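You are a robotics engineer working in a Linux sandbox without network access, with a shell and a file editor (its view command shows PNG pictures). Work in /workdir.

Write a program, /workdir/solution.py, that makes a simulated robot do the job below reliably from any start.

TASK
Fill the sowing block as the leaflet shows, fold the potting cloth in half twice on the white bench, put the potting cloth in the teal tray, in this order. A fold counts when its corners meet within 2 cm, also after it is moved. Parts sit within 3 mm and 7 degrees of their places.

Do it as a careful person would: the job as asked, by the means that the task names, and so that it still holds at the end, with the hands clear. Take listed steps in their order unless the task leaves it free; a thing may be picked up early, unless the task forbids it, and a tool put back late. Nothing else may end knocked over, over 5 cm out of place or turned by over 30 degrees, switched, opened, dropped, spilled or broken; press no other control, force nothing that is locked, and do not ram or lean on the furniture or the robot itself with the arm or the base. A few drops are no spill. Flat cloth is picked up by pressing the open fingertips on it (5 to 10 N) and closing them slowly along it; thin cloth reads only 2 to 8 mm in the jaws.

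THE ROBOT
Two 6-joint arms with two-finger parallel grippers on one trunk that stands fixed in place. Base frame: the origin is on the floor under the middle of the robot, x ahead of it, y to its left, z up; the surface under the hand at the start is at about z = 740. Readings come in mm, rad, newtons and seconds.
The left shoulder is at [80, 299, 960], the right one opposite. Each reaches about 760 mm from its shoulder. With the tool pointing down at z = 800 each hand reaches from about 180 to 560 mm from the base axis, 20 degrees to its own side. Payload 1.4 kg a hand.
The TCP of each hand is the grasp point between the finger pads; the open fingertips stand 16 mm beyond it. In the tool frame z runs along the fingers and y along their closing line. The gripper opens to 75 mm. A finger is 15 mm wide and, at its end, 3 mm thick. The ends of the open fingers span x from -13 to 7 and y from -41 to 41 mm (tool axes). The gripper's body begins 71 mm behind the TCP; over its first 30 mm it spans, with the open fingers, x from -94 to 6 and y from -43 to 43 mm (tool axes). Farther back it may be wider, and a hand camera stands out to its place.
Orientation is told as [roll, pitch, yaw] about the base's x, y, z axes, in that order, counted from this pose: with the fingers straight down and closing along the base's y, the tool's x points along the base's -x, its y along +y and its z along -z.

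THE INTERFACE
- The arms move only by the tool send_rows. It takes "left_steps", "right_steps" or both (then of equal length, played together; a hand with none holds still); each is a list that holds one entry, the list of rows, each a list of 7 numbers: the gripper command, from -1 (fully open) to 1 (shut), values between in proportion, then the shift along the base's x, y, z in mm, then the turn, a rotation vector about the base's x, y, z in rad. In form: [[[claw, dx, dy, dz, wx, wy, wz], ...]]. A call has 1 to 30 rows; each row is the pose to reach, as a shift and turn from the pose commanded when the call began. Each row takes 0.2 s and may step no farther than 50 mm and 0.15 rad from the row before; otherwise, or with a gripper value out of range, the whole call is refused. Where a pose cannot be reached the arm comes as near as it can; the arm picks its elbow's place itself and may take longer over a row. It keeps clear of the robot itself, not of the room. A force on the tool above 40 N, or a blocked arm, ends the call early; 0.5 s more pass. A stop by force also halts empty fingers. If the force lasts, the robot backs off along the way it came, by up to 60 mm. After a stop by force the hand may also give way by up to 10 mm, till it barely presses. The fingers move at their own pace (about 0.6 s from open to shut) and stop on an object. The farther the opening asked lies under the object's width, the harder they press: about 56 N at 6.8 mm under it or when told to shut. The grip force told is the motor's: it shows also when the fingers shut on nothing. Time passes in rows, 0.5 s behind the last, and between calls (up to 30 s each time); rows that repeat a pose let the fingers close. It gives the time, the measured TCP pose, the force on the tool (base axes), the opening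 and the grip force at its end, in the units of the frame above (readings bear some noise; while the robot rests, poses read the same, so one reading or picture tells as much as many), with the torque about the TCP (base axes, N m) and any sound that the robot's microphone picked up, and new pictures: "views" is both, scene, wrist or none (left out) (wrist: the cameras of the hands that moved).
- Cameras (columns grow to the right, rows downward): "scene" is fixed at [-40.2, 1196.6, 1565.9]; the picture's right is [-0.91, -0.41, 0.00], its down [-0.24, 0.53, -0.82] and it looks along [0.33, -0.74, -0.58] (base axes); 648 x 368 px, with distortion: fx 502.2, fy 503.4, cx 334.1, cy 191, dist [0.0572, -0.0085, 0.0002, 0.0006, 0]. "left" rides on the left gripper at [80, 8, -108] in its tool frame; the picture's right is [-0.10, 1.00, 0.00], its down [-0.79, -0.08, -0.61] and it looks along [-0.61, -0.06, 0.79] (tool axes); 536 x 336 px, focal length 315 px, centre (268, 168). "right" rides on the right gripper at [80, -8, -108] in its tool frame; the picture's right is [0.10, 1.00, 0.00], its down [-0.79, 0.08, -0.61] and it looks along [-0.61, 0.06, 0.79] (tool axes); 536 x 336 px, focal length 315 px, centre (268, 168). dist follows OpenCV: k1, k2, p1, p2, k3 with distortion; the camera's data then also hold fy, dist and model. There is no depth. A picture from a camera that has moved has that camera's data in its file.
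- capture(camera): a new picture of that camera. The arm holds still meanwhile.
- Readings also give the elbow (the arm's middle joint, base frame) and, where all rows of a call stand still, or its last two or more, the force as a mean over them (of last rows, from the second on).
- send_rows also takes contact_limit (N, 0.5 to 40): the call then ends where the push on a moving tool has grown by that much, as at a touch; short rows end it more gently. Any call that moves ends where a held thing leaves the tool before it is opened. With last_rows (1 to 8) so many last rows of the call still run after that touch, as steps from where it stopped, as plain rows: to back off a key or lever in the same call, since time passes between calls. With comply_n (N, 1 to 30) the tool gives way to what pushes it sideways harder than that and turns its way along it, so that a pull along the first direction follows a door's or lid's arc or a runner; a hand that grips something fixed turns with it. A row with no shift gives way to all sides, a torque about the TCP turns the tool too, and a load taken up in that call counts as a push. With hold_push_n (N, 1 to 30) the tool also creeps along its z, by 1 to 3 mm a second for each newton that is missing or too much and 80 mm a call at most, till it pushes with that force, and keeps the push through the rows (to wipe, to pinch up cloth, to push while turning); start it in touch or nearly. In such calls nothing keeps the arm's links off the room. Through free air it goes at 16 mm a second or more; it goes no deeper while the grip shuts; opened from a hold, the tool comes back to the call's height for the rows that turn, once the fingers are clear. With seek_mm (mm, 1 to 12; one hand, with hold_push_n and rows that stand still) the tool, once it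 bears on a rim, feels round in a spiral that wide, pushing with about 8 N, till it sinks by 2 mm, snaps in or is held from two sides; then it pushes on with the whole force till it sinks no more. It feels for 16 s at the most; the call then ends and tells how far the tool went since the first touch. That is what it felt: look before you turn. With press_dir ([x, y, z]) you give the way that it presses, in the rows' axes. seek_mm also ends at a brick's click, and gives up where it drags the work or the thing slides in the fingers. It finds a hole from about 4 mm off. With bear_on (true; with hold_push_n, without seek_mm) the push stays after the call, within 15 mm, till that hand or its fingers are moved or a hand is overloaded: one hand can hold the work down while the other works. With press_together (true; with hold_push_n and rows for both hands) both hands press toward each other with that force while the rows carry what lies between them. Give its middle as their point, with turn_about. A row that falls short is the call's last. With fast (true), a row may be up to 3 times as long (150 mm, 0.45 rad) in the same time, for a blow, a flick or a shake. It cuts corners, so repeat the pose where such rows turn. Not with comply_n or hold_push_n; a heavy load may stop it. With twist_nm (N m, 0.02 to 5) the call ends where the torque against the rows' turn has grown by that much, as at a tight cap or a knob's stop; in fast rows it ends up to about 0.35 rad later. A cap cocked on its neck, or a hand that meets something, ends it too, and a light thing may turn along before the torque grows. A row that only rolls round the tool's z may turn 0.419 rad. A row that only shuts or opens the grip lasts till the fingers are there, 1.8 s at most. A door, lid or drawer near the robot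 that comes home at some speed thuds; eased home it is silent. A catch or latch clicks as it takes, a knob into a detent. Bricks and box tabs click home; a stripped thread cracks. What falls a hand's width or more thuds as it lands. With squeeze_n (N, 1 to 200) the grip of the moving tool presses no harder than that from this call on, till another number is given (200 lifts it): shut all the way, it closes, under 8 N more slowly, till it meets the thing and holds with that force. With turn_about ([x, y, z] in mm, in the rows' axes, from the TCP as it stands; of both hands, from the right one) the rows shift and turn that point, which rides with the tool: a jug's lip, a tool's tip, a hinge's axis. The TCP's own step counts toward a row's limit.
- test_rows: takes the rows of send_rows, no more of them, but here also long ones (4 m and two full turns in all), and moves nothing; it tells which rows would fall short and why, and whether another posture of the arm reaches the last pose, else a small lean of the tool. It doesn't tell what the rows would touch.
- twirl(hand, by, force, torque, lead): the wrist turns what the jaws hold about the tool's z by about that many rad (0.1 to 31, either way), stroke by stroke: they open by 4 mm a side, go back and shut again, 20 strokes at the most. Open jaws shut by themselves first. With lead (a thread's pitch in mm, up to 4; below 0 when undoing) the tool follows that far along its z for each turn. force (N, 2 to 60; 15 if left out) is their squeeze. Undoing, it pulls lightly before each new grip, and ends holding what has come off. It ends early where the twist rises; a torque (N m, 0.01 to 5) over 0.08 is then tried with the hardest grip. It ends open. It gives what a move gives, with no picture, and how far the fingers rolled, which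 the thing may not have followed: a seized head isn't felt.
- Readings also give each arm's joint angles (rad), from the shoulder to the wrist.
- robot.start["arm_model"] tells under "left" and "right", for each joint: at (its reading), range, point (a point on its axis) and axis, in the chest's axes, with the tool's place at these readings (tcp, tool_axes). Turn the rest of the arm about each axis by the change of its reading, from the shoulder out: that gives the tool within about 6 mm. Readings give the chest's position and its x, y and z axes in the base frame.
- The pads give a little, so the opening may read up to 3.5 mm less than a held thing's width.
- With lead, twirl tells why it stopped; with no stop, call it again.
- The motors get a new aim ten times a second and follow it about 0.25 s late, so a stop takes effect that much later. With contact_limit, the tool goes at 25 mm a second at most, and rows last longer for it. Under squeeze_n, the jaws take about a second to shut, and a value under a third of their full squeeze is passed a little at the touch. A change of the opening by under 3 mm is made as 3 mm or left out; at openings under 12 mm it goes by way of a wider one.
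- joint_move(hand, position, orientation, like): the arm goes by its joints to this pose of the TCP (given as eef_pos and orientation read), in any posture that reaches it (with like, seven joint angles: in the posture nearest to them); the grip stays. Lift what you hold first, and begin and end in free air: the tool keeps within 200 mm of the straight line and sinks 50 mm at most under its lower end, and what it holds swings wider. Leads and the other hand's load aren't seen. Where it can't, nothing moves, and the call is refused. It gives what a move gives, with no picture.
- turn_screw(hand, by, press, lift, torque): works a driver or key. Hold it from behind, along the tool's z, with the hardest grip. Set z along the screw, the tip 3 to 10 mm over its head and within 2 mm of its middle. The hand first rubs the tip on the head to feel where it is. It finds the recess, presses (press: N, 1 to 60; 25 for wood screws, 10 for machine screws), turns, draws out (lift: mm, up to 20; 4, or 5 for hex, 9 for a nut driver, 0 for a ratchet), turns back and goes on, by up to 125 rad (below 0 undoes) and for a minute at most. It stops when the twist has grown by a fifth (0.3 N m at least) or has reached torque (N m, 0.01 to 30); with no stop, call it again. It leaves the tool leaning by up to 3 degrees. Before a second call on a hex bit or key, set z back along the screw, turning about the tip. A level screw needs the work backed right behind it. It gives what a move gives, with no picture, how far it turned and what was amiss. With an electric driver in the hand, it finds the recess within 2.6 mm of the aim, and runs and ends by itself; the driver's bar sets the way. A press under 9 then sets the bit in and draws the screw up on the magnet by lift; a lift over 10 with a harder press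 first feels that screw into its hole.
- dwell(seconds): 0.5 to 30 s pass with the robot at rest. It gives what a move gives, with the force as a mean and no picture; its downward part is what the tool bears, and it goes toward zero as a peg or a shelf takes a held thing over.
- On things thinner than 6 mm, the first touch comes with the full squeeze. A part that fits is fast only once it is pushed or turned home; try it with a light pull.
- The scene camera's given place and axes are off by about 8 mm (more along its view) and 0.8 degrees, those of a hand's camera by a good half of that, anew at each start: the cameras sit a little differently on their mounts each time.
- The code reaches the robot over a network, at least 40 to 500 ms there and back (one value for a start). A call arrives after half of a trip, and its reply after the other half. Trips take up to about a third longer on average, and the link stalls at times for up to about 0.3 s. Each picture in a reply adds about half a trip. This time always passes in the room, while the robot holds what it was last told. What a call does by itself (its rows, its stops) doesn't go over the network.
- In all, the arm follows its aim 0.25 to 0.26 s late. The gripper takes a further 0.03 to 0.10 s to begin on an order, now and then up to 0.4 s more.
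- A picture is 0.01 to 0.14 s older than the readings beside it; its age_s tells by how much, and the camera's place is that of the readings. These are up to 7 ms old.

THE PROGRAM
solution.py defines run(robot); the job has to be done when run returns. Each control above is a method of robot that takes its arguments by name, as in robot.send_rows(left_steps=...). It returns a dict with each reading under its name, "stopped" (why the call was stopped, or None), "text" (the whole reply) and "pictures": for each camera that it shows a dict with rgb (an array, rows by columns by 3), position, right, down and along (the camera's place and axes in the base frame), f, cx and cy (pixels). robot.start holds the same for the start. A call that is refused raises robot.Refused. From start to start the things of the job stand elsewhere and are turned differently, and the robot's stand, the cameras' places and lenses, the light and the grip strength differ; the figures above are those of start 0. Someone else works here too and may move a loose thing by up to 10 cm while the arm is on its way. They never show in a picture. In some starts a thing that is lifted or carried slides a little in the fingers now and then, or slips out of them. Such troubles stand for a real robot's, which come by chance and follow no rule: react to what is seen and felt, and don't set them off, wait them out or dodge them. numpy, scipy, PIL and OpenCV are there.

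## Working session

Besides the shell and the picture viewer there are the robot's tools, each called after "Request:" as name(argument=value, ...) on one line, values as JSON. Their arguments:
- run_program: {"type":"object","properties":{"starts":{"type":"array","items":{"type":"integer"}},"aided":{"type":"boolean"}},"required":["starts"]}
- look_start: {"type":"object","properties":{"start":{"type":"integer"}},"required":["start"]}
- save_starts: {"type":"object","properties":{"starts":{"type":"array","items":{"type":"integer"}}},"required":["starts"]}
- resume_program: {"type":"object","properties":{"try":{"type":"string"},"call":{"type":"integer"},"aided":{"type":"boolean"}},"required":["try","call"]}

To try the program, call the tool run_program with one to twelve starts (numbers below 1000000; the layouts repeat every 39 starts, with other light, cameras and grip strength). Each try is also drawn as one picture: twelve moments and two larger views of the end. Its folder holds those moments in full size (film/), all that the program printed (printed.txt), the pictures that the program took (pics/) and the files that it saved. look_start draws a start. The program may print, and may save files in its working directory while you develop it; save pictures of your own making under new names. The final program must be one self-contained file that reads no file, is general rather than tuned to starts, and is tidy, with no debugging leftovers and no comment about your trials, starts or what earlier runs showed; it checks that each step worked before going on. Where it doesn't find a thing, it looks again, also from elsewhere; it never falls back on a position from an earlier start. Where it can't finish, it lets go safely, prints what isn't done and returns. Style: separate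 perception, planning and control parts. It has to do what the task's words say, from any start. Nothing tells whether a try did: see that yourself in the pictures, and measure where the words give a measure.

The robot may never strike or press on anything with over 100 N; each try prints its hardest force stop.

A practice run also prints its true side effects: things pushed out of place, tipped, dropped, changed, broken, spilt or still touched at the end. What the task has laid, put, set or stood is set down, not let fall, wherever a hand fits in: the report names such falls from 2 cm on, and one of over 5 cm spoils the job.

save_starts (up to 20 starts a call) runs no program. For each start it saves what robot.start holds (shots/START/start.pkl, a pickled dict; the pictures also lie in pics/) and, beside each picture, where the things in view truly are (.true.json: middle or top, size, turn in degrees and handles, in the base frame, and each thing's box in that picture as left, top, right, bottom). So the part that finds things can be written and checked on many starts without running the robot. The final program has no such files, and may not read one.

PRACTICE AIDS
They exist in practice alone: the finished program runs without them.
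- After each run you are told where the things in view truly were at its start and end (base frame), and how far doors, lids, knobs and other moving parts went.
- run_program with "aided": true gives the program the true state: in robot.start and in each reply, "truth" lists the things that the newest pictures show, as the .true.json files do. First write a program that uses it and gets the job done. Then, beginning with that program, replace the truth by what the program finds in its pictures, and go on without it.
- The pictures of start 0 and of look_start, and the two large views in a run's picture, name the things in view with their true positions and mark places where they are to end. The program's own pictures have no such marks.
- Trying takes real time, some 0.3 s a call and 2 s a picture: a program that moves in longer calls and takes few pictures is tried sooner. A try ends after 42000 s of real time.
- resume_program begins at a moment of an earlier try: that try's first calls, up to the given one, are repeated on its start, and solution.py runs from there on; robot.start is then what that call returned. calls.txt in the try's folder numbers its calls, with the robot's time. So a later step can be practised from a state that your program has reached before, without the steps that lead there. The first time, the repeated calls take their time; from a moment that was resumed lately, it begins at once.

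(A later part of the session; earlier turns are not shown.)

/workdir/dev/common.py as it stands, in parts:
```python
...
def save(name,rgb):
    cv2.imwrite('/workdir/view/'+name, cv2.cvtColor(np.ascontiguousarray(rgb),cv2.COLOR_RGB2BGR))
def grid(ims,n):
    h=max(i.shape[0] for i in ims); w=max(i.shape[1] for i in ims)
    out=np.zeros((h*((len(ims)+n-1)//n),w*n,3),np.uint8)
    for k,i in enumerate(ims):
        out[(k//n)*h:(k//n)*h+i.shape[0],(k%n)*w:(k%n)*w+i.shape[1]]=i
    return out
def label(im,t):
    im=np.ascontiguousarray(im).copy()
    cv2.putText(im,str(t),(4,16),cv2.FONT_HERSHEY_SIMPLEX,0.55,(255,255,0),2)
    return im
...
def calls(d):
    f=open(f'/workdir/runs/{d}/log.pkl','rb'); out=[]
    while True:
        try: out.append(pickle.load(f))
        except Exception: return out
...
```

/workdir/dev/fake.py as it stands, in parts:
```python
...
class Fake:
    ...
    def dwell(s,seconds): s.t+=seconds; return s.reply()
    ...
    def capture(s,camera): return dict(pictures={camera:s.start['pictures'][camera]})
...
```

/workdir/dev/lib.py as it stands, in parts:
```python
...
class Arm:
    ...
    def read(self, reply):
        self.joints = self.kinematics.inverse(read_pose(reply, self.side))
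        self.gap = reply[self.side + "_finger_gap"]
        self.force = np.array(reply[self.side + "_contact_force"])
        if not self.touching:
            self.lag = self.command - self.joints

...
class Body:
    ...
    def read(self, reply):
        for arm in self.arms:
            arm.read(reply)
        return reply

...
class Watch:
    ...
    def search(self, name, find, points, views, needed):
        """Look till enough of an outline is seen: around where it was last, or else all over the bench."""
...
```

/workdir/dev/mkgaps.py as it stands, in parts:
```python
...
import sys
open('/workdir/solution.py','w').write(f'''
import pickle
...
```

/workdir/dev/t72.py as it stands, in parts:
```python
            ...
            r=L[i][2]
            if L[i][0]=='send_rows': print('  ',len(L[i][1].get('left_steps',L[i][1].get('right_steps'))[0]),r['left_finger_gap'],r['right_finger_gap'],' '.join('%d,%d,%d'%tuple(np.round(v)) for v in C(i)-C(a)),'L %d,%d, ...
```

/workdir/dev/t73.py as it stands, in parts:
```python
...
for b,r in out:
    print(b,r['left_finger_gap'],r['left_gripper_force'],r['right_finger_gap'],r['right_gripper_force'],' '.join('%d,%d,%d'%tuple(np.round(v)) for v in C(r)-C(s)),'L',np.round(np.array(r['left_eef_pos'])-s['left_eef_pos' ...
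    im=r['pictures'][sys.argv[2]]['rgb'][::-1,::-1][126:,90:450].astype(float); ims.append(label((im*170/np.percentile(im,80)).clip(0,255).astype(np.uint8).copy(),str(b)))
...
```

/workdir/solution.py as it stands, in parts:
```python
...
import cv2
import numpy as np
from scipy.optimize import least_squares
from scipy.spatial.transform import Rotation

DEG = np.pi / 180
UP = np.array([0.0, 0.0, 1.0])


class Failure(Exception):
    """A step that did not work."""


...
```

```bash
cd /workdir; cat src/60_control.py src/76_watch.py src/28_seecloth.py src/90_run.py
```

```text
# ======================================================================================================
# Control
# ======================================================================================================

class Arm:
    """One arm's readings and commands. The command leads the wanted joints by the lag that friction causes.

    The load is a list of hulls in the tool frame.
    """

    FRICTION = np.array([1.5, 4.0, 2.0, 0.7, 1.0, 1.2]) / 1000
    STIFFNESS = np.array([80.0, 80.0, 80.0, 12.0, 12.0, 12.0]) * 1000

    def __init__(self, start, side):
        self.side, self.rig = side, Rig(start, side)
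        self.kinematics = self.rig.kinematics
        self.touching = True
        self.read(start)
        self.take_stock()
        self.opening, self.load = self.gap, []

    def read(self, reply):
        self.joints = self.kinematics.inverse(read_pose(reply, self.side))
        self.gap = reply[self.side + "_finger_gap"]
        self.force = np.array(reply[self.side + "_contact_force"])
        if not self.touching:
            self.lag = self.command - self.joints

    def take_stock(self):
        """Go on from where the arm stands, as the robot does after a call that ended early."""
        self.command, self.lag, self.drift = self.joints, np.zeros(6), np.zeros(6)

    @property
    def pose(self):
        return self.rig.tool(self.joints)

    @property
    def balls(self):
        return arm_balls(self.kinematics, self.joints)

    @property
    def wanted(self):
        return self.command - self.lag

    @property
    def goal(self):
        return self.rig.tool(self.wanted)

    def bearing(self, joints, force):
        """How far the soft joints must be led past their values for the fingertips to press down with a force."""
        def height(values):
            return apply(self.kinematics.forward(values), Hand.TIP * UP)[..., 2]

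        return force * (height(joints)[..., None] - height(joints[..., None, :] + 1e-4 * np.eye(6))) / 1e-4 / self.STIFFNESS

    def rows(self, commands, gaps):
        origin = self.kinematics.forward(self.command)
        return [[float(np.clip(1 - 2 * gap / Hand.OPEN, -1, 1)), *map(float, twist_between(origin, pose))]
                for pose, gap in zip(self.kinematics.forward(commands), gaps)]


class Body:
    """Moves the arms and takes their pictures."""

    def __init__(self, robot):
        self.robot = robot
        self.left, self.right = self.arms = Arm(robot.start, "left"), Arm(robot.start, "right")

    def other(self, arm):
        return self.right if arm is self.left else self.left

    def read(self, reply):
        for arm in self.arms:
            arm.read(reply)
        return reply

    @staticmethod
    def in_rows(ways):
        """The ways at one length, with joint values put in where a step is too long for a row."""
        count = max(len(way) for way in ways.values())
        full = np.array([np.r_[[arm.wanted], way, np.repeat(way[-1:], count - len(way), 0)] for arm, way in ways.items()])
        poses = np.array([arm.kinematics.forward(way) for arm, way in zip(ways, full)])
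        steps = twist_between(poses[:, :-1].reshape(-1, 4, 4), poses[:, 1:].reshape(-1, 4, 4)).reshape(len(ways), count, 2, 3)
        parts = (np.linalg.norm(steps, axis=3) / [44, 0.135]).max((0, 2)).astype(int) + 1
        full = np.concatenate([np.linspace(full[:, k], full[:, k + 1], part + 1)[1:] for k, part in enumerate(parts)])
        return {arm: full[:, k] for k, arm in enumerate(ways)}, len(full)

    def play(self, ways, gaps=None, rest=0, touching=False, **options):
        """Lead arms through wanted joint values while their fingers go evenly to new gaps.

        Tells whether all rows ran. In free air the lag is measured anew at the end.
        """
        ways, count = self.in_rows(ways)
        tracks = {}
        for arm, way in ways.items():
            way = np.r_[way, np.repeat(way[-1:], rest, 0)]
            ahead = way[np.minimum(np.arange(len(way)) + 1, len(way) - 1)] - np.r_[[arm.wanted], way[:-1]]
            lags = []
            for step in ahead:
                drift = np.where(np.abs(step) > 0.0004, np.sign(step), arm.drift)
                arm.lag, arm.drift = arm.lag + arm.FRICTION * (drift - arm.drift), drift
                lags.append(arm.lag)
            gap = (gaps or {}).get(arm, arm.opening)
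            tracks[arm] = way + lags, np.interp(np.arange(1, len(way) + 1), [0, count], [arm.opening, gap])
        for first in range(0, count + rest, 30):
            part = {arm: (commands[first:first + 30], widths[first:first + 30]) for arm, (commands, widths) in tracks.items()}
            steps = {arm.side + "_steps": [arm.rows(*part[arm])] for arm in part}
            reply = self.robot.send_rows(views="none", **steps, **options)
            for arm, (commands, widths) in part.items():
                arm.command, arm.opening, arm.touching = commands[-1], widths[-1], touching
            self.read(reply)
            if reply["stopped"] or "out of reach" in reply["text"]:
                for arm in part:
                    arm.take_stock()
                return False
        return True

    def allows(self, arm, poses):
        """Whether the robot finds these tool poses within its reach and clear of itself."""
        rows = arm.rows(arm.rig.joints_for(poses), [arm.opening] * len(poses))
        return "short" not in self.robot.test_rows(**{arm.side + "_steps": [rows]})["text"]

    def follow_all(self, courses, step=30.0, gaps=None, **options):
        """Move tools in straight lines through equally many poses each, in step with each other."""
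        stops = np.array([[arm.goal, *poses] for arm, poses in courses.items()])
        lines = np.concatenate([poses_between(stops[:, k], stops[:, k + 1], step) for k in range(stops.shape[1] - 1)])
        return self.play({arm: arm.rig.joints_for(lines[:, k]) for k, arm in enumerate(courses)}, gaps, **options)

    def follow(self, arm, poses, step=30.0, **options):
        return self.follow_all({arm: poses}, step, **options)

    def travel(self, arm, joints, gap=None):
        """Go from one raised posture to another."""
        if np.abs(joints - arm.wanted).max() < 0.02 and gap in (None, arm.opening):
            return True
        way = high_way(arm.kinematics, arm.wanted, joints, arm.load, self.other(arm).balls)
        return self.play({arm: way}, None if gap is None else {arm: gap}, rest=1)

    def settle(self, arm, pose, point, across=0.6, upright=2.0, tries=6):
        """Correct the arm till a point that rides with the tool is where the pose puts it; tells whether it is.

        Small level misses are left to the wrist, whose friction throws the tool off least.
        """
        for _ in range(tries):
            miss = apply(arm.pose, point) - apply(pose, point)
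            say('   settle',miss,twist_between(pose,arm.pose)[3:]/DEG)  # DEV
            if np.hypot(*miss[:2]) < across and abs(miss[2]) < upright:
                return True
            steps = np.eye(6)[3:5] * 0.001
            slopes = (apply(arm.rig.tool(arm.joints + steps), point) - apply(arm.pose, point)).T
            turns = np.linalg.solve(slopes[:2], -0.85 * miss[:2])
            if abs(miss[2] + slopes[2] @ turns) < upright and np.abs(turns).max() < 25:
                self.play({arm: (arm.wanted + turns @ steps)[None]}, rest=1)
            else:
                self.follow(arm, [nudged(arm.pose, 0.8 * twist_between(arm.pose, pose))], 3.0, rest=1)
        return False

    def grip(self, arm, gap, force=200):
        """Open or shut the fingers, and tell the gap that they reach."""
        self.play({arm: arm.wanted[None]}, {arm: gap}, rest=1, touching=True, squeeze_n=force)
        return arm.gap

    def look(self, arm):
        """A picture taken at rest."""
        for _ in range(3):
            before = arm.pose
            self.read(self.robot.dwell(seconds=0.5))
            if np.abs(twist_between(before, arm.pose) * [1, 1, 1, 150, 150, 150]).max() < 1.0:
                break
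        other = [centre + radius * grid_of(*[[-1, 1]] * 3) for centre, radius in zip(*self.other(arm).balls)]
        return View(self.robot.capture(camera=arm.side)["pictures"][arm.side], arm.rig, arm.joints, arm.gap, arm.load, other)


class Watch:
    """Keeps track of the cloth, the tray and the bench's front edge with the right camera."""

    AREA = grid_of(np.arange(190, 760, 30), np.arange(-620, 200, 30), [BENCH])

    def __init__(self, workplace):
        self.workplace, self.body, self.arm = workplace, workplace.body, workplace.right
        self.edge, self.tray = TRUNK_HALF[0], None

    @property
    def site(self):
        return Site(self.edge, self.workplace.block, self.tray.frame @ pose_of((BENCH - Cloth.TOP) * UP))

    def chart(self, views, height=Cloth.TOP + 1):
        block = apply(self.workplace.block, Block.hull())
        return Chart([(view, self.workplace.usable(view) * view.free_of([block, *view.other])) for view in views], height)

    def look_over(self, points, count, taken=()):
        workplace, arm = self.workplace, self.arm
        workplace.park(workplace.left)
        postures = workplace.lookouts[arm].covering(points, 0.0, count, [view.joints for view in taken], steep=1.0)
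        return [workplace.look_from(arm, joints) for joints in shortest_tour(arm.joints, postures)]

    def search(self, name, find, points, views, needed):
        """Look till enough of an outline is seen: around where it was last, or else all over the bench."""
        for _ in range(4):
            views += self.look_over(points, 3, views)
            trace = find(views)
            say('  search',name,trace and (place_of(trace.frame)/[1,1,DEG],trace.seen,round(trace.misfit,1)))  # DEV
            if trace is not None and trace.seen >= needed:
                return trace
            points = self.AREA if trace is None else trace.points
        if trace is None or trace.seen < 0.5:
            raise Failure(f"the {name} was not found")
        return trace

    def find_tray(self, views=()):
        def find(views):
            chart = self.chart(views, Tray.RIM)
            return chart.find(chart.teal, Tray.OUTER, self.edge)

        self.tray = self.search("teal tray", find, self.AREA if self.tray is None else self.tray.points, list(views), 0.7)

    def find_cloth(self, *guesses):
        """The cloth, which is expected as one of these pairs of an outline and a frame."""
        def find(views):
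            chart = self.chart(views)
            traces = [chart.find(chart.cloth, outline, self.edge, None if outline is Cloth.OPEN else heading(frame[:3, 0]))
                      for outline, frame in guesses]
            return min(filter(None, traces), key=lambda trace: trace.misfit, default=None)

        outline, frame = guesses[0]
        cloth = self.search("potting cloth", find, apply(frame, outline.points * 1.15), [], 0.85)
        if cloth.misfit > 8:
            raise Failure("the cloth lies crumpled")
        return cloth

    def survey(self):
        """Find the edge and the tray; gives the open cloth."""
        views = self.look_over(self.AREA, 4)
        views += self.look_over(self.AREA[(self.AREA[:, 0] < 380) & (self.AREA[:, 1] > -400)], 2, views)
        self.edge = self.chart(views).front_edge()
        self.find_tray(views)
        chart = self.chart(views)
        cloth = chart.find(chart.cloth, Cloth.OPEN, self.edge)
        return self.find_cloth((Cloth.OPEN, frame_at([450, 0], 0) if cloth is None else cloth.frame))

    def in_tray(self, cloth):
        self.find_tray()
        return (np.abs(apply(np.linalg.inv(self.tray.frame), cloth.points)[:, :2]) < Tray.INNER + 12).all()

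    def far_end(self, frame):
        """The frame at the open corner of the strip's far end, which is expected near this one, seen past the holding hands."""
        chart = self.chart([self.body.look(arm) for arm in self.body.arms])
        end = chart.fit(chart.cloth, Cloth.END, frame @ pose_of([*-Cloth.END.half, 0]))
        say('  far end',np.round(end.offsets))  # DEV
        if np.isnan(end.offsets[:10].reshape(2, 5)).sum(1).max() > 3:
            return frame
        hem, side = np.nan_to_num(end.offsets[[[3, 4], [5, 6]]]).mean(1)
        return end.frame @ pose_of([*Cloth.END.half + [hem, side], 0])

    def unmoved(self, arms, cloth):
        """Whether the hovering hands' cameras show the cloth where it was traced. Raised folds hide what is behind them."""
        normals, height = cloth.outline.normals @ cloth.frame[:3, :3].T, cloth.outline.height
        verdicts = []
        for view in map(self.body.look, arms):
            chart, rays = self.chart([view]), cloth.points - view.camera[:3, 3]
            hidden = np.maximum((rays * normals).sum(1, keepdims=True), 0) * height / -rays[:, 2:]
            inside, outside = cloth.points - (9 + height / 3) * normals, cloth.points + (12 + hidden) * normals
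            wrong = np.r_[chart.at(chart.bare, inside) > 0.5, chart.at(chart.cloth, outside) > 0.8]
            verdicts.extend(wrong[chart.at(chart.seen, np.r_[inside, outside]) > 0.99])
        say('  unmoved',sum(verdicts),len(verdicts))  # DEV
        return sum(verdicts) < max(3, 0.15 * len(verdicts))


# ======================================================================================================
# Perception: the bench from above, the cloth and the tray
# ======================================================================================================

class Chart:
    """Pictures laid onto a level plane: how much each spot looks like cloth, like the tray and like the bare bench.

    sights are pairs of a view and a mask of its usable pixels. Close and steep rays count most.
    """

    CELL = 2.0
    SPOTS = grid_of(np.arange(120, 860, CELL), np.arange(-720, 360, CELL)).reshape(370, 540, 2)

    def __init__(self, sights, height):
        spots = np.dstack([self.SPOTS, np.full(self.SPOTS.shape[:2], height)])
        total, weight = 0.0, 1e-12
        for view, usable in sights:
            pixels, rays = view.project(spots), view.camera[:3, 3] - spots
            share = (sample(usable, pixels) > 0.99) * (300 / np.linalg.norm(rays, axis=2))**6 * unit(rays)[..., 2]**12
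            colours = np.dstack([soft(view.red, 0.05, 0.38), soft(-view.red, 0.1, 0.4),
                                 soft(np.hypot(view.red, view.blue), 0.16, 0.08) * soft(view.light, 0.2, 0.35)])
            total, weight = total + share[..., None] * sample(colours, pixels), weight + share
        self.cloth, self.teal, self.bare = cv2.split((total / weight[..., None]).astype(np.float32))
        self.seen = (weight > 1e-7).astype(np.float32)

    def at(self, layer, points):
        return sample(layer, ((points[..., :2] - self.SPOTS[0, 0]) / self.CELL)[..., ::-1])

    def largest(self, mask):
        """The places of the mask's largest patch."""
        count, labels, stats, _ = cv2.connectedComponentsWithStats(cv2.morphologyEx(mask.astype(np.uint8), cv2.MORPH_OPEN, np.ones((3, 3))))
        return self.SPOTS[labels == 1 + stats[1:, cv2.CC_STAT_AREA].argmax()] if count > 1 else np.zeros((0, 2))

    def borders(self, layer, points, normals, reach=30):
        """How far out along its normal from each point the layer ends; not a number where that is not seen."""
        steps = np.arange(-reach, reach) + 0.5
        across = np.cross(normals, UP)[:, None, None] * np.array([-4, 0, 4])[:, None, None]
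        lines = points[:, None, None] + normals[:, None, None] * steps[:, None] + across
        values, seen = self.at(layer, lines).mean(1), self.at(self.seen, lines).min(1) > 0.99
        first = ((values < 0.5) | ~seen).argmax(1)
        near = np.abs(np.arange(len(steps)) + 0.5 - first[:, None]) < 4
        offsets = first - 4 + (values * near).sum(1) - reach
        return np.where((first >= 4) & (seen | ~near).all(1), offsets, np.nan)

    def fit(self, layer, outline, frame):
        """Move a level frame till the outline lies on the layer's border."""
        slopes = np.c_[outline.normals[:, :2], np.cross(outline.points, outline.normals)[:, 2] / 100]
        for reach in (50, 40, 30):
            offsets = self.borders(layer, apply(frame, outline.points), outline.normals @ frame[:3, :3].T, reach)
            known = ~np.isnan(offsets)
            step = least_squares(lambda step: np.r_[slopes[known] @ step - offsets[known], step / 20], np.zeros(3), loss="soft_l1", f_scale=2).x
            frame = frame @ pose_of([*step[:2], 0], about(2, step[2] / 100))
        return Trace(outline, frame, offsets - slopes @ step)

    def find(self, layer, outline, edge, yaw=None):
        """The outline fitted to the layer's largest patch on the bench, turned about as given or else as fits best."""
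        places = self.largest((layer > 0.7) & (self.SPOTS[..., 0] > edge))
        if len(places) * self.CELL**2 < 6000:
            return None
        middle, _, angle = cv2.minAreaRect(places.astype(np.float32))
        yaws = angle * DEG + np.arange(4) * np.pi / 2
        if yaw is not None:
            yaws = [yaws[np.abs(wrap(yaws - yaw)).argmin()]]
        return min((self.fit(layer, outline, frame_at(middle, turn)) for turn in yaws), key=lambda trace: trace.misfit)

    def front_edge(self):
        """The x of the bench's front edge, as far as the robot's trunk leaves it in sight."""
        band = np.abs(self.SPOTS[0, :, 1] + 150) < 350
        bare, seen = (layer[:, band].sum(1) for layer in (self.bare, self.seen * (1 - self.teal)))
        gain = np.cumsum(0.35 * seen - bare)[self.SPOTS[:, 0, 0] < 400]
        return max(self.SPOTS[gain.argmax(), 0, 0], TRUNK_HALF[0])


@dataclass
class Trace:
    """An outline where it was seen, with how far the border lies outside each of its stations."""

    outline: Outline
    frame: np.ndarray
    offsets: np.ndarray

    @property
    def seen(self):
        return np.mean(~np.isnan(self.offsets))

    @property
    def misfit(self):
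        return np.mean(np.minimum(np.nan_to_num(np.abs(self.offsets), nan=10), 20))

    @property
    def points(self):
        return apply(self.frame, self.outline.points + self.outline.normals * np.nan_to_num(self.offsets)[:, None])


def run(robot):
    workplace = Workplace(robot)
    filling, folding = Filling(workplace), Folding(workplace)
    steps = {"fill the sowing block": (filling.run, filling.back_off),
             "fold the cloth in half": (folding.fold_once, folding.back_off),
             "fold it in half again": (folding.fold_again, folding.back_off),
             "put the cloth in the teal tray": (folding.put_away, folding.back_off)}
    for count, (step, back_off) in enumerate(steps.values()):
        try:
            step()
        except Exception as trouble:
            say('FAILED',traceback.format_exc())  # DEV
            print(f"Stopped: {trouble}. Not done: {'; '.join(list(steps)[count:])}.")
            back_off()
            break
    else:
        print("Done: the block is filled, and the cloth lies in the tray, folded twice.")
    for arm in workplace.body.arms:
        workplace.park(arm)
```

```bash
cd /workdir/dev; cat build.sh; echo ----; cat y1.py; echo ----; cat cw.py; echo ----; cat v1.py; echo ----; cat st.sh; echo ---; cat sp.py; echo ---; cat t84.py; echo; cat t83.py
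```

```text
#!/bin/bash
# build.sh [experiment.py] : dev build with recorder;  build.sh final : tidy build
cd /workdir
if [ "$1" = final ]; then cat src/*.py | grep -v '# DEV$' > solution.py; else
cat src/*.py dev/devhead.py > dev/lib.py
if [ -n "$1" ]; then (cd dev; cat lib.py cals.py "$@") > solution.py; else cat dev/lib.py dev/devrun.py > solution.py; fi; fi
python3 -m py_compile solution.py
----
ints=lambda a:' '.join('%d'%round(v) if v==v else '-' for v in np.ravel(a))
_run=run
def run(robot):
    global SHOT
    LIMIT[0]=3500; robot=Recorder(robot); T=robot.T; box=[]; init=Folding.__init__
    def keep(s,w): init(s,w); box.append(s)
    Folding.__init__=keep
    def shot(tag):
        F=box[0]; W=F.workplace; n=_CLOCK[0]
        if tag=='start': pickle.dump(dict(block=W.block,rigs={a.side:(a.rig.errors,a.rig.mount) for a in W.body.arms}),open('cal.pkl','wb'))
        if 'potting cloth' not in T: return say('SHOT-',tag,n,'g',W.left.gap,W.right.gap)
        if tag in('setback','fold','patted'): robot.capture(camera='scene')
        t=T['potting cloth']; C=np.array(t['own_corners'])
        say('SHOT',tag,n,' '.join('%d,%d,%d'%tuple(c-[0,0,740]) for c in C),'top',int(t['top_z']-740),'g',W.left.gap,W.right.gap)
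        if tag in('start','slid','fold','tray'):
            c=F.cloth; D=apply(np.linalg.inv(c.frame),C)[:,:2]; kind={Cloth.OPEN:'O',Cloth.STRIP:'S',Cloth.PACKET:'P'}[c.outline]
            d=lambda i,j:np.linalg.norm(C[i]-C[j]); sp=0 if kind=='O' else max(d(0,3),d(1,2)) if kind=='S' else max(d(i,j) for i in range(4) for j in range(4))
            say('RESULT',kind,tag,round(sp),'at',ints(place_of(c.frame)/[1,1,DEG]),'|',' '.join('%d,%d'%tuple(np.round(p)) for p in D)); say('OFFS',kind,' | '.join(map(ints,c.offsets.reshape(4,5))))
    SHOT=shot; _run(robot); say('END')
----
FARM={16:(309.1,319.4),55:(306.4,332.4),94:(301.1,256.2),133:(279.7,277.1),172:(293.9,264.8),211:(303.7,253.7),250:(324.6,272.0)}
ints=lambda a:' '.join('%d'%round(v) if v==v else '-' for v in np.ravel(a))
def setup(robot):
    global SHOT
    robot,W=begin(robot); F=Folding(W); T=robot.T; F.robot=robot
    F.number=next((k for k,v in FARM.items() if np.abs(np.array(robot.start['left_eef_pos'][:2])-v).max()<1.5),W.number)
    W.places={p:pose_of([*T[p.name]['centre'][:2],BENCH]) for p in PARTS if p.name in T}; init=Site.__init__
    def site(s,*a):
        init(s,*a); s.boxes['block']=(s.boxes['block'][0],np.r_[Block.HALF,15]); s.boxes.update({p.name:(P,np.array([16,16,80])) for p,P in W.places.items() if P[1,3]<260})
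    Site.__init__=site
    def shot(tag):
        W.body.read(robot.dwell(seconds=.5)); robot.capture(camera='scene'); t=T['potting cloth']; C=np.array(t['own_corners']); n=_CLOCK[0]
        if tag in('gathered','pinched','hang','laid','gripped','in','beak','under','over','press','push'):
            for a in W.body.arms: robot.capture(camera=a.side)
        say('SHOT',tag,n,' '.join('%d,%d,%d'%tuple(c-[0,0,740]) for c in C),'top',int(t['top_z']-740),'g',W.left.gap,W.right.gap)
        if tag in('start','slid','fold','tray'):
            c=F.cloth; D=apply(np.linalg.inv(c.frame),C)[:,:2]; kind={Cloth.OPEN:'O',Cloth.STRIP:'S',Cloth.PACKET:'P'}[c.outline]
            d=lambda i,j:np.linalg.norm(C[i]-C[j]); sp=0 if kind=='O' else max(d(0,3),d(1,2)) if kind=='S' else max(d(i,j) for i in range(4) for j in range(4))
            say('RESULT',kind,tag,round(sp),'at',ints(place_of(c.frame)/[1,1,DEG]),'|',' '.join('%d,%d'%tuple(np.round(p)) for p in D)); say('OFFS',kind,' | '.join(map(ints,c.offsets.reshape(4,5))))
    SHOT=shot; return F
def run(robot):
    F=setup(robot); v=dict(V[F.number]); say('RESULT',v); vary(F,v)
    try: F.run()
    except Exception: say('RESULT FAILED',traceback.format_exc()[-300:]); SHOT('end')
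----
V={n:dict(bite=b,lean=l) for n,b,l in ((2,12,40),(11,9,40),(12,12,40),(13,6,40),(16,6,40),(23,12,40),(55,9,40),(94,12,40),(133,9,40),(172,6,40),(211,9,40),(250,6,40))}
def vary(F,v):
    b=v['bite']; Haul.LEAN=v['lean']*DEG; g=Haul.GAP=42.; S=Haul.STATIONS=Haul.STATIONS.astype(float); S[:3,3]=g
    S[2,1]=b+6-g*np.cos(Haul.LEAN); S[:2,1]=S[2,1]-[25,20]; S[3,1]=b; S[4:,1]+=b-20
----
#!/bin/bash
cd /workdir; python3 dev/sp.py $1 ${2:-fold,tray}; for d in runs/$1_start*; do echo -n "${d##*_start}:" $(grep -E "RESULT S|FAILED|STOP|pinch |\] (haul|flip) |Failure" $d/log.txt | sed -E 's/^\[[0-9]* [0-9]*s\] *//; s/; the commanded.*//; s/RESULT ([SP]) (slid|fold|tray) ([0-9]*) at ([-0-9 ]*)\|.*/\1\3/; s/(haul|flip) (inf|[0-9][0-9]\.|[5-9]\.).*//; s/(haul|flip) ([0-9.inf]*) .*/\1\2/; s/pinch /p/; s/STOP stopped in row [0-9]* \((.).*held thing.*/lost\1/; s/ +/ /g; s/,//g' | cut -c1-70 | tr '\n' ' ' | cut -c1-420) "; "; done; echo
---
"""sp.py RUN [tags]: corners relative to c2, in the packet's axes"""
import sys,glob,re,numpy as np
tags=(sys.argv[2] if len(sys.argv)>2 else 'fold,tray').split(',')
for d in sorted(glob.glob(f'/workdir/runs/{sys.argv[1]}_start*'),key=lambda d:int(d.split('start')[-1])):
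    L=open(d+'/log.txt').read().split('\n'); out=[]; rows=[]; g=''
    for i,l in enumerate(L):
        m=re.search(r'SHOT (\w+) \d+ (\S+ \S+ \S+ \S+) top (\d+) g (\S+) (\S+)',l)
        if m: rows.append([m[1],np.array([c.split(',') for c in m[2].split()],float),m[3],m[4],m[5],None,None])
        m=re.search(r'RESULT ([OSP]) \w+ \d+ at \S+ \S+ (\S+)',l)
        if m: rows[-1][5:]=m[1],float(m[2])
    for i,(tag,C,top,gl,gr,kind,yaw) in enumerate(rows):
        if tag=='pinched': out.append(f'g{gl}/{gr}')
        if tag=='gripped': out.append(f'G{gr}')
        if tag not in tags or kind=='S' or np.linalg.norm(C[0]-C[2])>90: continue
        if yaw is None: yaw=next((r[6] for r in rows[i:] if r[5]=='P'),0)
        a=np.radians(yaw); R=np.array([[np.cos(a),-np.sin(a),0],[np.sin(a),np.cos(a),0],[0,0,1]]); D=(C-C[2])@R
        sp=np.linalg.norm(C[:,None]-C,axis=2).max(); h=np.linalg.norm((C[:,None]-C)[...,:2],axis=2).max()
        out.append(f'{tag} {sp:.0f}/{h:.0f} '+' '.join('%d,%d,%d'%tuple(np.round(D[k])) for k in (0,3,1)))
    print(d.split('start')[-1].ljust(4),' | '.join(out))
---
"""fold-1 pinch: fingertips in the cloth's true frame, and the draw-in"""
from common import *; import re,sys,glob,os
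os.chdir('/tmp'); sys.path.insert(0,'/workdir/dev'); from lib import *
import json
CACHE='/workdir/dev/t84.json'; rows=json.load(open(CACHE)) if os.path.exists(CACHE) else {}
OWN=np.array([[-171,165],[-171,-158],[171,-165],[172,158]])
for R in sys.argv[1].split(','):
  for d in sorted(glob.glob(f'/workdir/runs/{R}_start*')):
    run=d.split('/')[-1]
    if run in rows or not os.path.exists(d+'/log.txt') or not os.path.exists(d+'/cal.pkl'): continue
    log=open(d+'/log.txt').read(); m=re.search(r'RESULT S fold (\d+)',log)
    if not m: continue
    L=calls(run); cal=pickle.load(open(d+'/cal.pkl','rb')); n=int(re.search(r'SHOT fold (\d+)',log)[1]); rigs={}
    for s in('left','right'): rigs[s]=Rig(L[0][2],s); rigs[s].errors,rigs[s].mount=cal['rigs'][s]
    G=lambda i:L[i][2].get('left_finger_gap',0)
    a=[i for i in range(n) if G(i)>44 and G(i)<52 and L[i][2]['left_eef_pos'][2]<770 and L[i][0]=='send_rows']
    if not a: continue
    a=a[-1]
    b=next(i for i in range(a,n) if L[i][0]=='send_rows' and G(i)<3.5); mid=[i for i in range(a,b) if 12<G(i)<22]
    def C(i):
        while True:
            t=[x for x in L[i][2].get('truth',[]) if x['name']=='potting cloth']
            if t: return np.array(t[0]['own_corners'])[:,:2]
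            i-=1
    c=C(a); z=(c-c.mean(0))@[1,1j]; o=(OWN-OWN.mean(0))@[1,1j]; rot_=np.sum(z*o.conj()); rot_/=abs(rot_)
    loc=lambda p:((np.array(p)[...,:2]-c.mean(0))@[1,1j])/rot_
    out=[]
    for s in rigs:
        r=L[a][2]; T=rigs[s].tool(rigs[s].kinematics.inverse(read_pose(r,s))); P=apply(T,np.array([[0,k*r[s+'_finger_gap']/2,16] for k in(1,-1)])); P=P[np.argsort(loc(P).real)]; q=loc(P)
        out+=[q.real.mean(),q.imag.mean(),q.imag[1]-q.imag[0],P[1,2]-P[0,2],np.degrees(np.arcsin(abs(T[2,0]))),r[s+'_contact_force'][2]]
    mv=lambda i:[v for k in (loc(C(i))-loc(c)) for v in (k.real,k.imag)]
    rows[run]=[int(m[1]),out,mv(mid[0]) if mid else None,mv(b)]
json.dump(rows,open(CACHE,'w'))
f=lambda v:' '.join('%3.0f'%x for x in v) if v else '-'
for run,(sp,o,m,e) in sorted(rows.items(),key=lambda kv:kv[1][1][int(sys.argv[2])]):
    if run[:3] in sys.argv[1]: print(run.replace('_start','/').ljust(8),'%2d'%sp,'L %5.1f %5.1f %4.1f %4.1f %2.0f %2.0f R %5.1f %4.0f'%tuple(o[:8]),'|',f(m and [m[0],m[1],m[6],m[2],m[4]]),'|',f([e[0],e[1],e[6],e[2],e[4]]))

"""t83.py RUN_start tagA tagB: corner track between two tags (c0,c3,c1 relative to c2)"""
from common import *; import re,sys
run=sys.argv[1].replace('_','_start'); L=calls(run); log=open(f'/workdir/runs/{run}/log.txt').read()
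f=lambda t:int(re.findall(rf'SHOT {t.split(":")[0]} (\d+)',log)[int((t+':-1').split(':')[1])])
last=None
for i in range(f(sys.argv[2]),f(sys.argv[3])+1):
    nm,k,r=L[i]; t=[x for x in r.get('truth',[]) if x['name']=='potting cloth']
    if t and nm=='send_rows':
        C=np.array(t[0]['own_corners'])-[0,0,740]; g=(r['left_finger_gap'],r['right_finger_gap'])
        if last is None or np.abs(C-last).max()>1 or g!=lg: print(i,' '.join('%d,%d,%d'%tuple(c) for c in C),'top',t[0]['top_z']-740,g,np.round(r['left_eef_pos']).astype(int),np.round(r['right_eef_pos']).astype(int),np.round(r['left_contact_force']),np.round(r['right_contact_force']))
        last=C; lg=g
```

```bash
cd /workdir/dev; python3 t84.py 060,061,062,063,064,065,066,067,068 0 > /tmp/t84.txt; wc -l /tmp/t84.txt; awk '$2>13 || $(NF-4)>36' /tmp/t84.txt; echo; awk '$2<=13 && $(NF-4)<=36' /tmp/t84.txt | shuf -n 12 --random-source=/workdir/src/00_head.py; cat common.py; cat devhead.py | head -80
```

```text
84 /tmp/t84.txt
068/20   21 L  -4.4 128.0  0.1 -0.2 13 14 R  -4.5 -134 |  31   7 -17  12 -17 |  49  17 -34  13 -20
061/55    8 L  -3.8 126.2  0.5  0.2 13 13 R  -2.8 -134 | - |  47   9 -18  14 -27
065/2    23 L  -3.8 127.3 -0.1  0.1 13 12 R  -3.6 -134 |  34   8 -17  14 -16 |  48  20 -39  14 -20
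061/23   24 L  -3.6 125.9 -0.3 -0.0 13 14 R  -4.6 -134 | - |  48  15 -31  18 -20
060/94   27 L  -2.9 128.0  0.1 -0.1 13 14 R  -3.7 -134 | - |  48  14 -28  17 -23

066/11    7 L  -3.1 128.4 -0.1 -0.3 13 12 R  -3.6 -132 |  14   0 -16  14 -18 |  16   0 -27  16 -21
063/55    7 L  -4.9 126.0  0.3 -0.2 13 14 R  -5.5 -134 |  15  -1 -16  16 -14 |  16   0 -22  17 -20
063/23    8 L  -2.5 127.5 -0.2 -0.0 13 13 R  -3.8 -134 |  13  -0 -19  15 -16 |  16  -0 -28  16 -21
065/12    7 L  -2.1 129.0 -0.3 -0.3 15 12 R  -3.6 -131 |  13  -1 -16  19 -18 |  15  -1 -28  18 -17
060/211   8 L  -4.8 126.3  0.3  0.0 13 14 R  -6.2 -133 | - |  15  -2 -24  20 -22
065/133   7 L  -3.8 127.5  0.2  0.0 13 15 R  -3.0 -132 |  11  -1 -20  14 -16 |  11  -3 -29  19 -19
061/12    7 L  -3.8 129.1 -0.3 -0.3 15 13 R  -1.8 -131 | - |  19   1 -26  18 -23
065/250   8 L  -5.0 126.7  0.2  0.0 13 14 R  -5.2 -132 |  15   0 -16  14 -16 |  17   0 -28  16 -21
067/211   7 L  -4.8 128.1  0.2 -0.1 13 14 R  -5.4 -132 |  14   0 -17  13 -17 |  16   1 -28  15 -22
067/2     9 L  -3.7 127.8  0.4  0.2 13 12 R  -3.0 -132 |  11  -1 -19  14 -19 |  14   0 -31  14 -22
067/13    6 L  -3.5 126.6  0.1 -0.3 13 13 R  -4.2 -135 |  14  -2 -15  19 -13 |  14  -3 -25  21 -20
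063/211   9 L  -4.7 127.1  0.1 -0.2 14 14 R  -5.5 -133 |  14  -1 -16  15 -15 |  13  -2 -30  17 -20
import pickle, json, numpy as np, cv2
def load(s):
    return pickle.load(open(f'/workdir/shots/{s}/start.pkl','rb'))
def truth(s):
    T={}
    for c in ('scene','left','right'):
        for t in json.load(open(f'/workdir/shots/{s}/pics/000_{c}.true.json'))['things']:
            T.setdefault(t['name'],t)
    return T
def save(name,rgb):
    cv2.imwrite('/workdir/view/'+name, cv2.cvtColor(np.ascontiguousarray(rgb),cv2.COLOR_RGB2BGR))
def grid(ims,n):
    h=max(i.shape[0] for i in ims); w=max(i.shape[1] for i in ims)
    out=np.zeros((h*((len(ims)+n-1)//n),w*n,3),np.uint8)
    for k,i in enumerate(ims):
        out[(k//n)*h:(k//n)*h+i.shape[0],(k%n)*w:(k%n)*w+i.shape[1]]=i
    return out
def label(im,t):
    im=np.ascontiguousarray(im).copy()
    cv2.putText(im,str(t),(4,16),cv2.FONT_HERSHEY_SIMPLEX,0.55,(255,255,0),2)
    return im
from scipy.spatial.transform import Rotation as Rot
def up(i,k): return cv2.resize(np.ascontiguousarray(i),None,fx=k,fy=k,interpolation=cv2.INTER_CUBIC)
def rlog(d): return pickle.load(open(f'/workdir/runs/{d}/log.pkl','rb'))
def calls(d):
    f=open(f'/workdir/runs/{d}/log.pkl','rb'); out=[]
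    while True:
        try: out.append(pickle.load(f))
        except Exception: return out
def scatter(x,y,c=None,xl=None,yl=None,title='',size=260,step=None):
    x,y=np.asarray(x,float),np.asarray(y,float); xl=xl or (x.min(),x.max()); yl=yl or (y.min(),y.max()); im=np.full((size,size,3),255,np.uint8)
    f=lambda a,b:(int((a-xl[0])/(xl[1]-xl[0])*size),int(size-(b-yl[0])/(yl[1]-yl[0])*size))
    if step:
        for a in np.arange(np.ceil(xl[0]/step)*step,xl[1],step): cv2.line(im,f(a,yl[0]),f(a,yl[1]),(225,)*3 if a else (120,)*3)
        for a in np.arange(np.ceil(yl[0]/step)*step,yl[1],step): cv2.line(im,f(xl[0],a),f(xl[1],a),(225,)*3 if a else (120,)*3)
    c=np.zeros(len(x)) if c is None else (np.asarray(c,float)-np.min(c))/(np.ptp(c)+1e-9)
    for a,b,k in zip(x,y,c): cv2.circle(im,f(a,b),2,(int(255*k),0,int(255*(1-k))),-1)
    cv2.rectangle(im,(0,0),(size-1,size-1),(0,0,0)); cv2.putText(im,title,(4,14),0,.45,(0,0,0)); return im
import pickle, time, traceback
_TXT=open('log.txt','w'); _CLOCK=[0,0]; LIMIT=[1300]
def say(*a): print(f'[{_CLOCK[0]} {_CLOCK[1]:.0f}s]',*a,file=_TXT,flush=True)
np.set_printoptions(precision=2,suppress=True,linewidth=200)
class Recorder:
    def __init__(s,robot):
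        s.robot=robot; s.start=robot.start; s.Refused=robot.Refused; s.f=open('log.pkl','wb'); pickle.dump(('start',{},robot.start),s.f); s.T={}; s.note(robot.start)
    def note(s,r):
        for t in r.get('truth',[]): s.T.setdefault(t['name'],{}).update(t)
    def __getattr__(s,n):
        def call(**k):
            r=getattr(s.robot,n)(**k); pickle.dump((n,k,r),s.f); s.f.flush(); _CLOCK[0]+=1; _CLOCK[1]=r.get('time_s',_CLOCK[1]); s.note(r); s.last=r
            if _CLOCK[1]>LIMIT[0]: LIMIT[0]=1e9; raise TimeoutError('dev limit')
            if r.get('stopped') or (n=='send_rows' and 'out of reach' in r['text']): say('STOP',r['stopped'] or [l[:5]+l[l.find('(row'):] for l in r['text'].split(chr(10)) if 'out of reach' in l])
            return r
        return call
def mark(view,tag,outline=None,pose=None,usable=None,pts=()):
    im=(view.edges**2-8).clip(0,255)
    if usable is not None: im[usable<.5]=im[usable<.5]*[1,.75,1]+[20,0,20]
    im=im.clip(0,255).astype(np.uint8)
    if outline is not None: pts=apply(pose,outline(apply(np.linalg.inv(pose),view.camera[:3,3]))[0])
    for u in (view.project(np.array(pts))+.5 if len(pts) else ()):
        if 0<=u[0]<im.shape[1] and 0<=u[1]<im.shape[0]: im[int(u[1]),int(u[0])]=(0,255,255)
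    cv2.imwrite(f'm{_CLOCK[0]:04d}_{tag}.jpg',np.ascontiguousarray(im[::-1,::-1,::-1]),[1,92])
SHOT=lambda tag:None
MODE=['H']
```

```bash
cd /workdir/dev; cat > t85.py <<'E'
"""t85.py RUN_start: calls around the first fold's pinch"""
from common import *; import re,sys
for run in sys.argv[1:]:
    run=run.replace('_','_start'); L=calls(run); log=open(f'/workdir/runs/{run}/log.txt').read()
    n=int(re.search(r'\[(\d+) \d+s\]   pinch \[',log)[1]); print(run)
    for i in range(n-6,n+3):
        nm,k,r=L[i]; t=[x for x in r.get('truth',[]) if x['name']=='potting cloth']; C=np.array(t[0]['own_corners'])[:,:2] if t else np.zeros((4,2))
        if i==n-6: C0=C
        print(i,nm[:4],len(k.get('left_steps',[[]])[0]),'%.1f'%r['time_s'],r['left_finger_gap'],r['right_finger_gap'],r['left_eef_pos'],np.round(r['left_contact_force']),r['left_gripper_force'],np.round(C-C0).astype(int)[[0,3]].ravel(),t and round(t[0]['top_z']-740),(r['stopped'] or '')[:40])
E
python3 t85.py 068_20 065_2 067_2 068_21; head -c 600 ../runs/068_start20/calls.txt
```

```text
068_start20
442 send 0 642.8 47.9 48.4 [481.2, 95.9, 767.0] [0. 1. 1.] 0.1 [0 0 0 0] 3 
443 send 0 643.8 47.9 48.4 [481.1, 95.9, 767.0] [1. 0. 0.] 0.1 [0 0 0 0] 3 
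444 send 2 644.7 47.9 48.4 [481.8, 96.0, 757.0] [-6.  3.  2.] 0.1 [0 0 0 0] 2 
445 send 7 646.7 47.9 48.2 [481.3, 97.4, 756.0] [-0. -1. 14.] 0.4 [0 0 0 0] 2 
446 send 10 650.5 17.4 17.1 [482.1, 96.1, 756.0] [-2.  1. 13.] 2.1 [ 31   9 -17  -1] 18 
447 send 5 652.0 17.1 16.8 [483.8, 95.2, 757.9] [ 2. -1.  1.] 0.1 [ 31   9 -18  -1] 18 
448 send 4 654.2 2.8 2.5 [485.7, 94.5, 757.8] [ 0. -1.  2.] 9.0 [ 48  20 -34   1] 19 
449 send 4 655.6 2.5 2.5 [482.5, 94.0, 767.5] [-0.  0.  0.] 8.5 [ 47  19 -33   1] 30 
450 send 30 662.2 2.8 2.5 [511.7, 127.4, 943.5] [ 7. -3.  1.] 8.1 [194  55 -97  13] 208 
065_start2
49 send 2 83.4 47.1 48.1 [522.9, 147.1, 769.1] [ 0. -1.  1.] 0.0 [0 0 0 0] 2 
50 send 2 84.4 47.1 48.1 [525.4, 145.9, 768.2] [-0. -0. -0.] 0.0 [0 0 0 0] 2 
51 send 2 85.4 47.1 48.1 [525.4, 146.9, 761.2] [-0. -0.  0.] 0.0 [ 0 -1  0  0] 2 
52 send 7 87.4 46.8 48.1 [524.2, 147.3, 757.1] [ 1. -1. 12.] 0.0 [ 0 -1  0  0] 2 
53 send 10 90.4 16.4 16.6 [523.6, 147.7, 757.5] [ 1. -1. 13.] 1.8 [ 34   9 -17   0] 18 
54 send 5 92.5 16.4 16.4 [525.7, 147.9, 762.1] [ 2. -1.  1.] 0.1 [ 31   9 -18   1] 18 
55 send 4 95.0 2.6 2.6 [526.0, 147.8, 762.7] [-1.  0.  0.] 9.5 [ 47  21 -39   5] 19 
56 send 4 96.5 2.6 2.6 [525.9, 145.7, 774.8] [-2.  0. -1.] 9.2 [ 46  20 -37   3] 29 
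57 send 30 103.1 2.6 2.6 [528.6, 72.8, 954.9] [ 7. -4.  3.] 8.5 [ 176  -47 -125  -88] 206 
067_start2
50 send 0 82.8 47.1 48.1 [524.3, 146.8, 768.5] [-1.  0.  0.] 0.0 [0 0 0 0] 2 
51 send 0 84.0 47.1 48.1 [524.3, 146.8, 768.5] [-2.  0.  0.] 0.1 [0 0 0 0] 2 
52 send 2 85.0 47.1 48.1 [525.5, 146.9, 761.1] [-2. -0.  2.] 0.3 [0 0 0 0] 2 
53 send 7 87.0 46.8 47.8 [524.3, 147.7, 757.8] [ 3. -2. 12.] 0.0 [ 0  0  0 -1] 2 
54 send 10 90.5 16.4 18.5 [520.2, 148.1, 757.1] [-1. -0. 14.] 1.6 [ 11  -1 -19  -2] 18 
55 send 5 92.6 16.1 17.7 [522.3, 147.8, 762.0] [ 1. -0.  0.] 0.0 [ 11  -1 -19  -2] 17 
56 send 4 94.8 2.1 2.3 [522.4, 147.8, 761.9] [ 1. -1.  0.] 27.1 [ 14   1 -31   1] 22 
57 send 4 96.2 2.1 2.3 [524.2, 146.7, 772.6] [ 0. -0. -1.] 27.1 [ 14   0 -31   1] 33 
58 send 30 102.8 2.1 2.3 [525.2, 104.3, 953.1] [-0.  1. -1.] 27.2 [ 175  -36 -149  -56] 209 
068_start21
440 send 5 664.3 48.3 47.9 [456.3, 92.5, 765.1] [0. 1. 0.] 0.0 [0 0 0 0] 3 
441 send 2 665.4 48.3 47.9 [454.3, 93.3, 762.9] [-0. -0.  0.] 0.0 [0 0 0 0] 3 
442 send 2 666.4 48.3 47.9 [455.3, 92.5, 758.6] [-0. -0.  1.] 0.0 [0 0 0 0] 3 
443 send 7 668.4 48.3 47.9 [455.0, 93.4, 756.7] [-1.  1. 12.] 0.0 [0 0 0 0] 3 
444 send 10 671.3 16.3 17.0 [453.5, 93.5, 756.7] [ 1.  0. 14.] 1.5 [ 15  -1 -18   2] 18 
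445 send 5 673.8 16.0 16.7 [454.2, 91.7, 758.3] [-3.  1.  2.] 0.0 [ 15  -1 -18   2] 18 
446 send 4 675.8 2.4 2.4 [455.5, 92.1, 759.9] [ 0.  1. -0.] 8.0 [ 13  -2 -30   4] 19 
447 send 4 677.3 2.4 2.4 [456.9, 93.2, 773.2] [ 2. -2. -1.] 8.4 [ 16  -1 -29   3] 31 
448 send 30 684.1 2.4 2.4 [510.2, 132.3, 948.9] [0. 1. 0.] 8.4 [ 217   29 -109   50] 207 
1 4.4 s send_rows
2 6.1 s send_rows
3 7.2 s dwell
4 7.2 s capture
5 9.6 s send_rows
6 10.7 s dwell
7 10.7 s capture
8 12.9 s send_rows
9 14.0 s dwell
10 15.0 s dwell
11 15.1 s capture
12 18.6 s send_rows
13 19.6 s dwell
14 19.7 s capture
15 22.1 s send_rows
16 23.3 s dwell
17 23.3 s capture
18 26.0 s send_rows
19 27.0 s dwell
20 27.1 s capture
21 32.7 s send_rows
22 33.8 s dwell
23 33.9 s capture
24 37.4 s send_rows
25 42.0 s send_rows
26 43.1 s dwell
27 43.1 s capture
28 46.3 s send_rows
29 47.4 s dwell
30 47.4 s capture
31 49.5 s send_rows
32 50.6 s dwell
33 50.7 s capture
34 53.5 s send_row
```

```bash
cd /workdir/dev; grep -E "^(5[1-6]) " ../runs/065_start2/calls.txt; cat > rp.py <<'E'
"""rp.py RUN_start first last [split]: writes a solution.py that repeats these calls, with pictures after each"""
from common import *; import sys
run=sys.argv[1].replace('_','_start'); L=calls(run); K=[(n,k) for n,k,r in L[int(sys.argv[2]):int(sys.argv[3])+1]]
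open('/workdir/solution.py','w').write('K='+repr(K)+'''
import numpy as np
def run(robot):
    def shot():
        r=robot.dwell(seconds=.5)
        for c in('left','right','scene'): robot.capture(camera=c)
        t=[x for x in r.get('truth',[]) if x['name']=='potting cloth']
        if t: print(r['left_finger_gap'],np.round(t[0]['own_corners']).astype(int)[[0,3],:2].ravel(),t[0]['top_z'])
    shot()
    for n,k in K: getattr(robot,n)(**k); shot()
''')
E
python3 rp.py 065_2 54 56; cat pic.py
```

```text
51 85.4 s send_rows
52 87.4 s send_rows
53 90.4 s send_rows
54 92.5 s send_rows
55 95.0 s send_rows
56 96.5 s send_rows
"""pic.py RUN n1 mN[:tag] RUN2 ... : raw pictures of those calls (or marks, with prefix m) -> view/a.png"""
import sys,glob; from common import *
ims=[]
for a in sys.argv[1:]:
    if '_start' in a: run=a; L=None
    elif a[0]=='m':
        n,_,t=a[1:].partition(':')
        for f in sorted(glob.glob(f'/workdir/runs/{run}/m{int(n):04d}_{t}*.jpg')): ims.append(label(cv2.imread(f)[...,::-1],run[9:]+' '+f.split('/')[-1][:-4]))
    else:
        L=L or calls(run)
        for c,p in L[int(a)][2]['pictures'].items(): ims.append(label(p['rgb'] if c=='scene' else p['rgb'][::-1,::-1],run[9:]+' '+a+c))
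save('a.png',grid(ims,3 if len(ims)>4 else 2))
```

Request:
resume_program(try="065_start2", call=53, aided=true)

```text
start 2: the program ran to its end; ended at 103 s after 19 calls; force stops 0; side effects: potting cloth is still touched; picture: runs/069_start2/film.png
truly, at the start (base frame, mm): sowing block middle [602.0, 335.0, 754.0], turned -88.0 degrees; red seed tube middle [461.0, 261.0, 769.0], turned 18.0 degrees; yellow seed tube middle [381.0, 247.0, 769.0], turned -112.0 degrees; blue seed tube middle [480.0, 395.0, 769.0], turned -179.0 degrees; green seed tube middle [518.0, 515.0, 769.0], turned -113.0 degrees; purple seed tube middle [424.0, 319.0, 769.0], turned -180.0 degrees; soil tamper middle [424.0, 428.0, 775.0], turned -5.0 degrees; dust blower middle [399.0, 518.0, 782.0], turned 89.0 degrees; leaf brush middle [368.0, 426.0, 781.0], turned -34.0 degrees; dropper bottle middle [464.0, 210.0, 780.0], turned 21.0 degrees; seedling dibber middle [325.0, 114.0, 784.0], turned -52.0 degrees; potting cloth middle [538.0, 19.0, 741.0], its own corners [[355.0, 180.0, 742.0], [369.0, -144.0, 741.0], [712.0, -135.0, 741.0], [698.0, 189.0, 741.0]], 100% lying open; white bench top [648.0, 50.0, 740.0], turned -90.0 degrees; teal tray top [562.0, -343.0, 744.0], turned -69.0 degrees
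truly, at the end (base frame, mm): sowing block middle [602.0, 335.0, 754.0], turned -88.0 degrees; red seed tube middle [461.0, 261.0, 769.0], turned 18.0 degrees; yellow seed tube middle [381.0, 247.0, 769.0], turned -112.0 degrees; blue seed tube middle [480.0, 395.0, 769.0], turned -179.0 degrees; green seed tube middle [518.0, 515.0, 769.0], turned -113.0 degrees; purple seed tube middle [424.0, 319.0, 769.0], turned -180.0 degrees; soil tamper middle [424.0, 428.0, 775.0], turned -5.0 degrees; dust blower middle [399.0, 518.0, 782.0], turned 89.0 degrees; leaf brush middle [368.0, 426.0, 781.0], turned -34.0 degrees; dropper bottle middle [464.0, 210.0, 780.0], turned 21.0 degrees; seedling dibber middle [325.0, 114.0, 784.0], turned -52.0 degrees; potting cloth middle [536.0, 22.0, 744.0], its own corners [[386.0, 189.0, 742.0], [386.0, -135.0, 741.0], [690.0, -132.0, 741.0], [657.0, 189.0, 741.0]], 88% lying open; white bench top [648.0, 50.0, 740.0], turned -90.0 degrees; teal tray middle [562.0, -343.0, 752.0], turned -69.0 degrees; sowing leaflet middle [851.0, 305.0, 873.0], turned -89.0 degrees; potted blunt-leaved haworthia middle [928.0, -290.0, 778.0], turned -95.0 degrees
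16.4 [389 189 681 189] 758.0
16.4 [387 189 680 190] 758.0
2.3 [386 189 654 190] 761.0
2.3 [386 189 657 189] 769.0
```

```bash
cd /workdir/dev; ls ../runs/069_start2/pics | grep png | tr '\n' ' '; cat > pv.py <<'E'
"""pv.py RUN_start zoom x0 y0 x1 y1 names... : crops of a run's own pictures"""
import sys; from common import *
run=sys.argv[1].replace('_','_start'); z=float(sys.argv[2]); x0,y0,x1,y1=map(int,sys.argv[3:7]); ims=[]
for n in sys.argv[7:]:
    im=cv2.imread(f'/workdir/runs/{run}/pics/{n}.png')[...,::-1]
    if 'scene' not in n: im=im[::-1,::-1]
    ims.append(label(up(im[y0:y1,x0:x1],z),n))
save('a.png',grid(ims,2))
E
```

```text
070_left.png 071_right.png 072_scene.png 075_left.png 076_right.png 077_scene.png 080_left.png 081_right.png 082_scene.png 085_left.png 086_right.png 087_scene.png 
```

```bash
cd /workdir/dev; python3 pv.py 069_2 1.5 0 0 536 336 070_left 071_right 080_left 081_right 085_left 086_right
```

```text
(no output)
```

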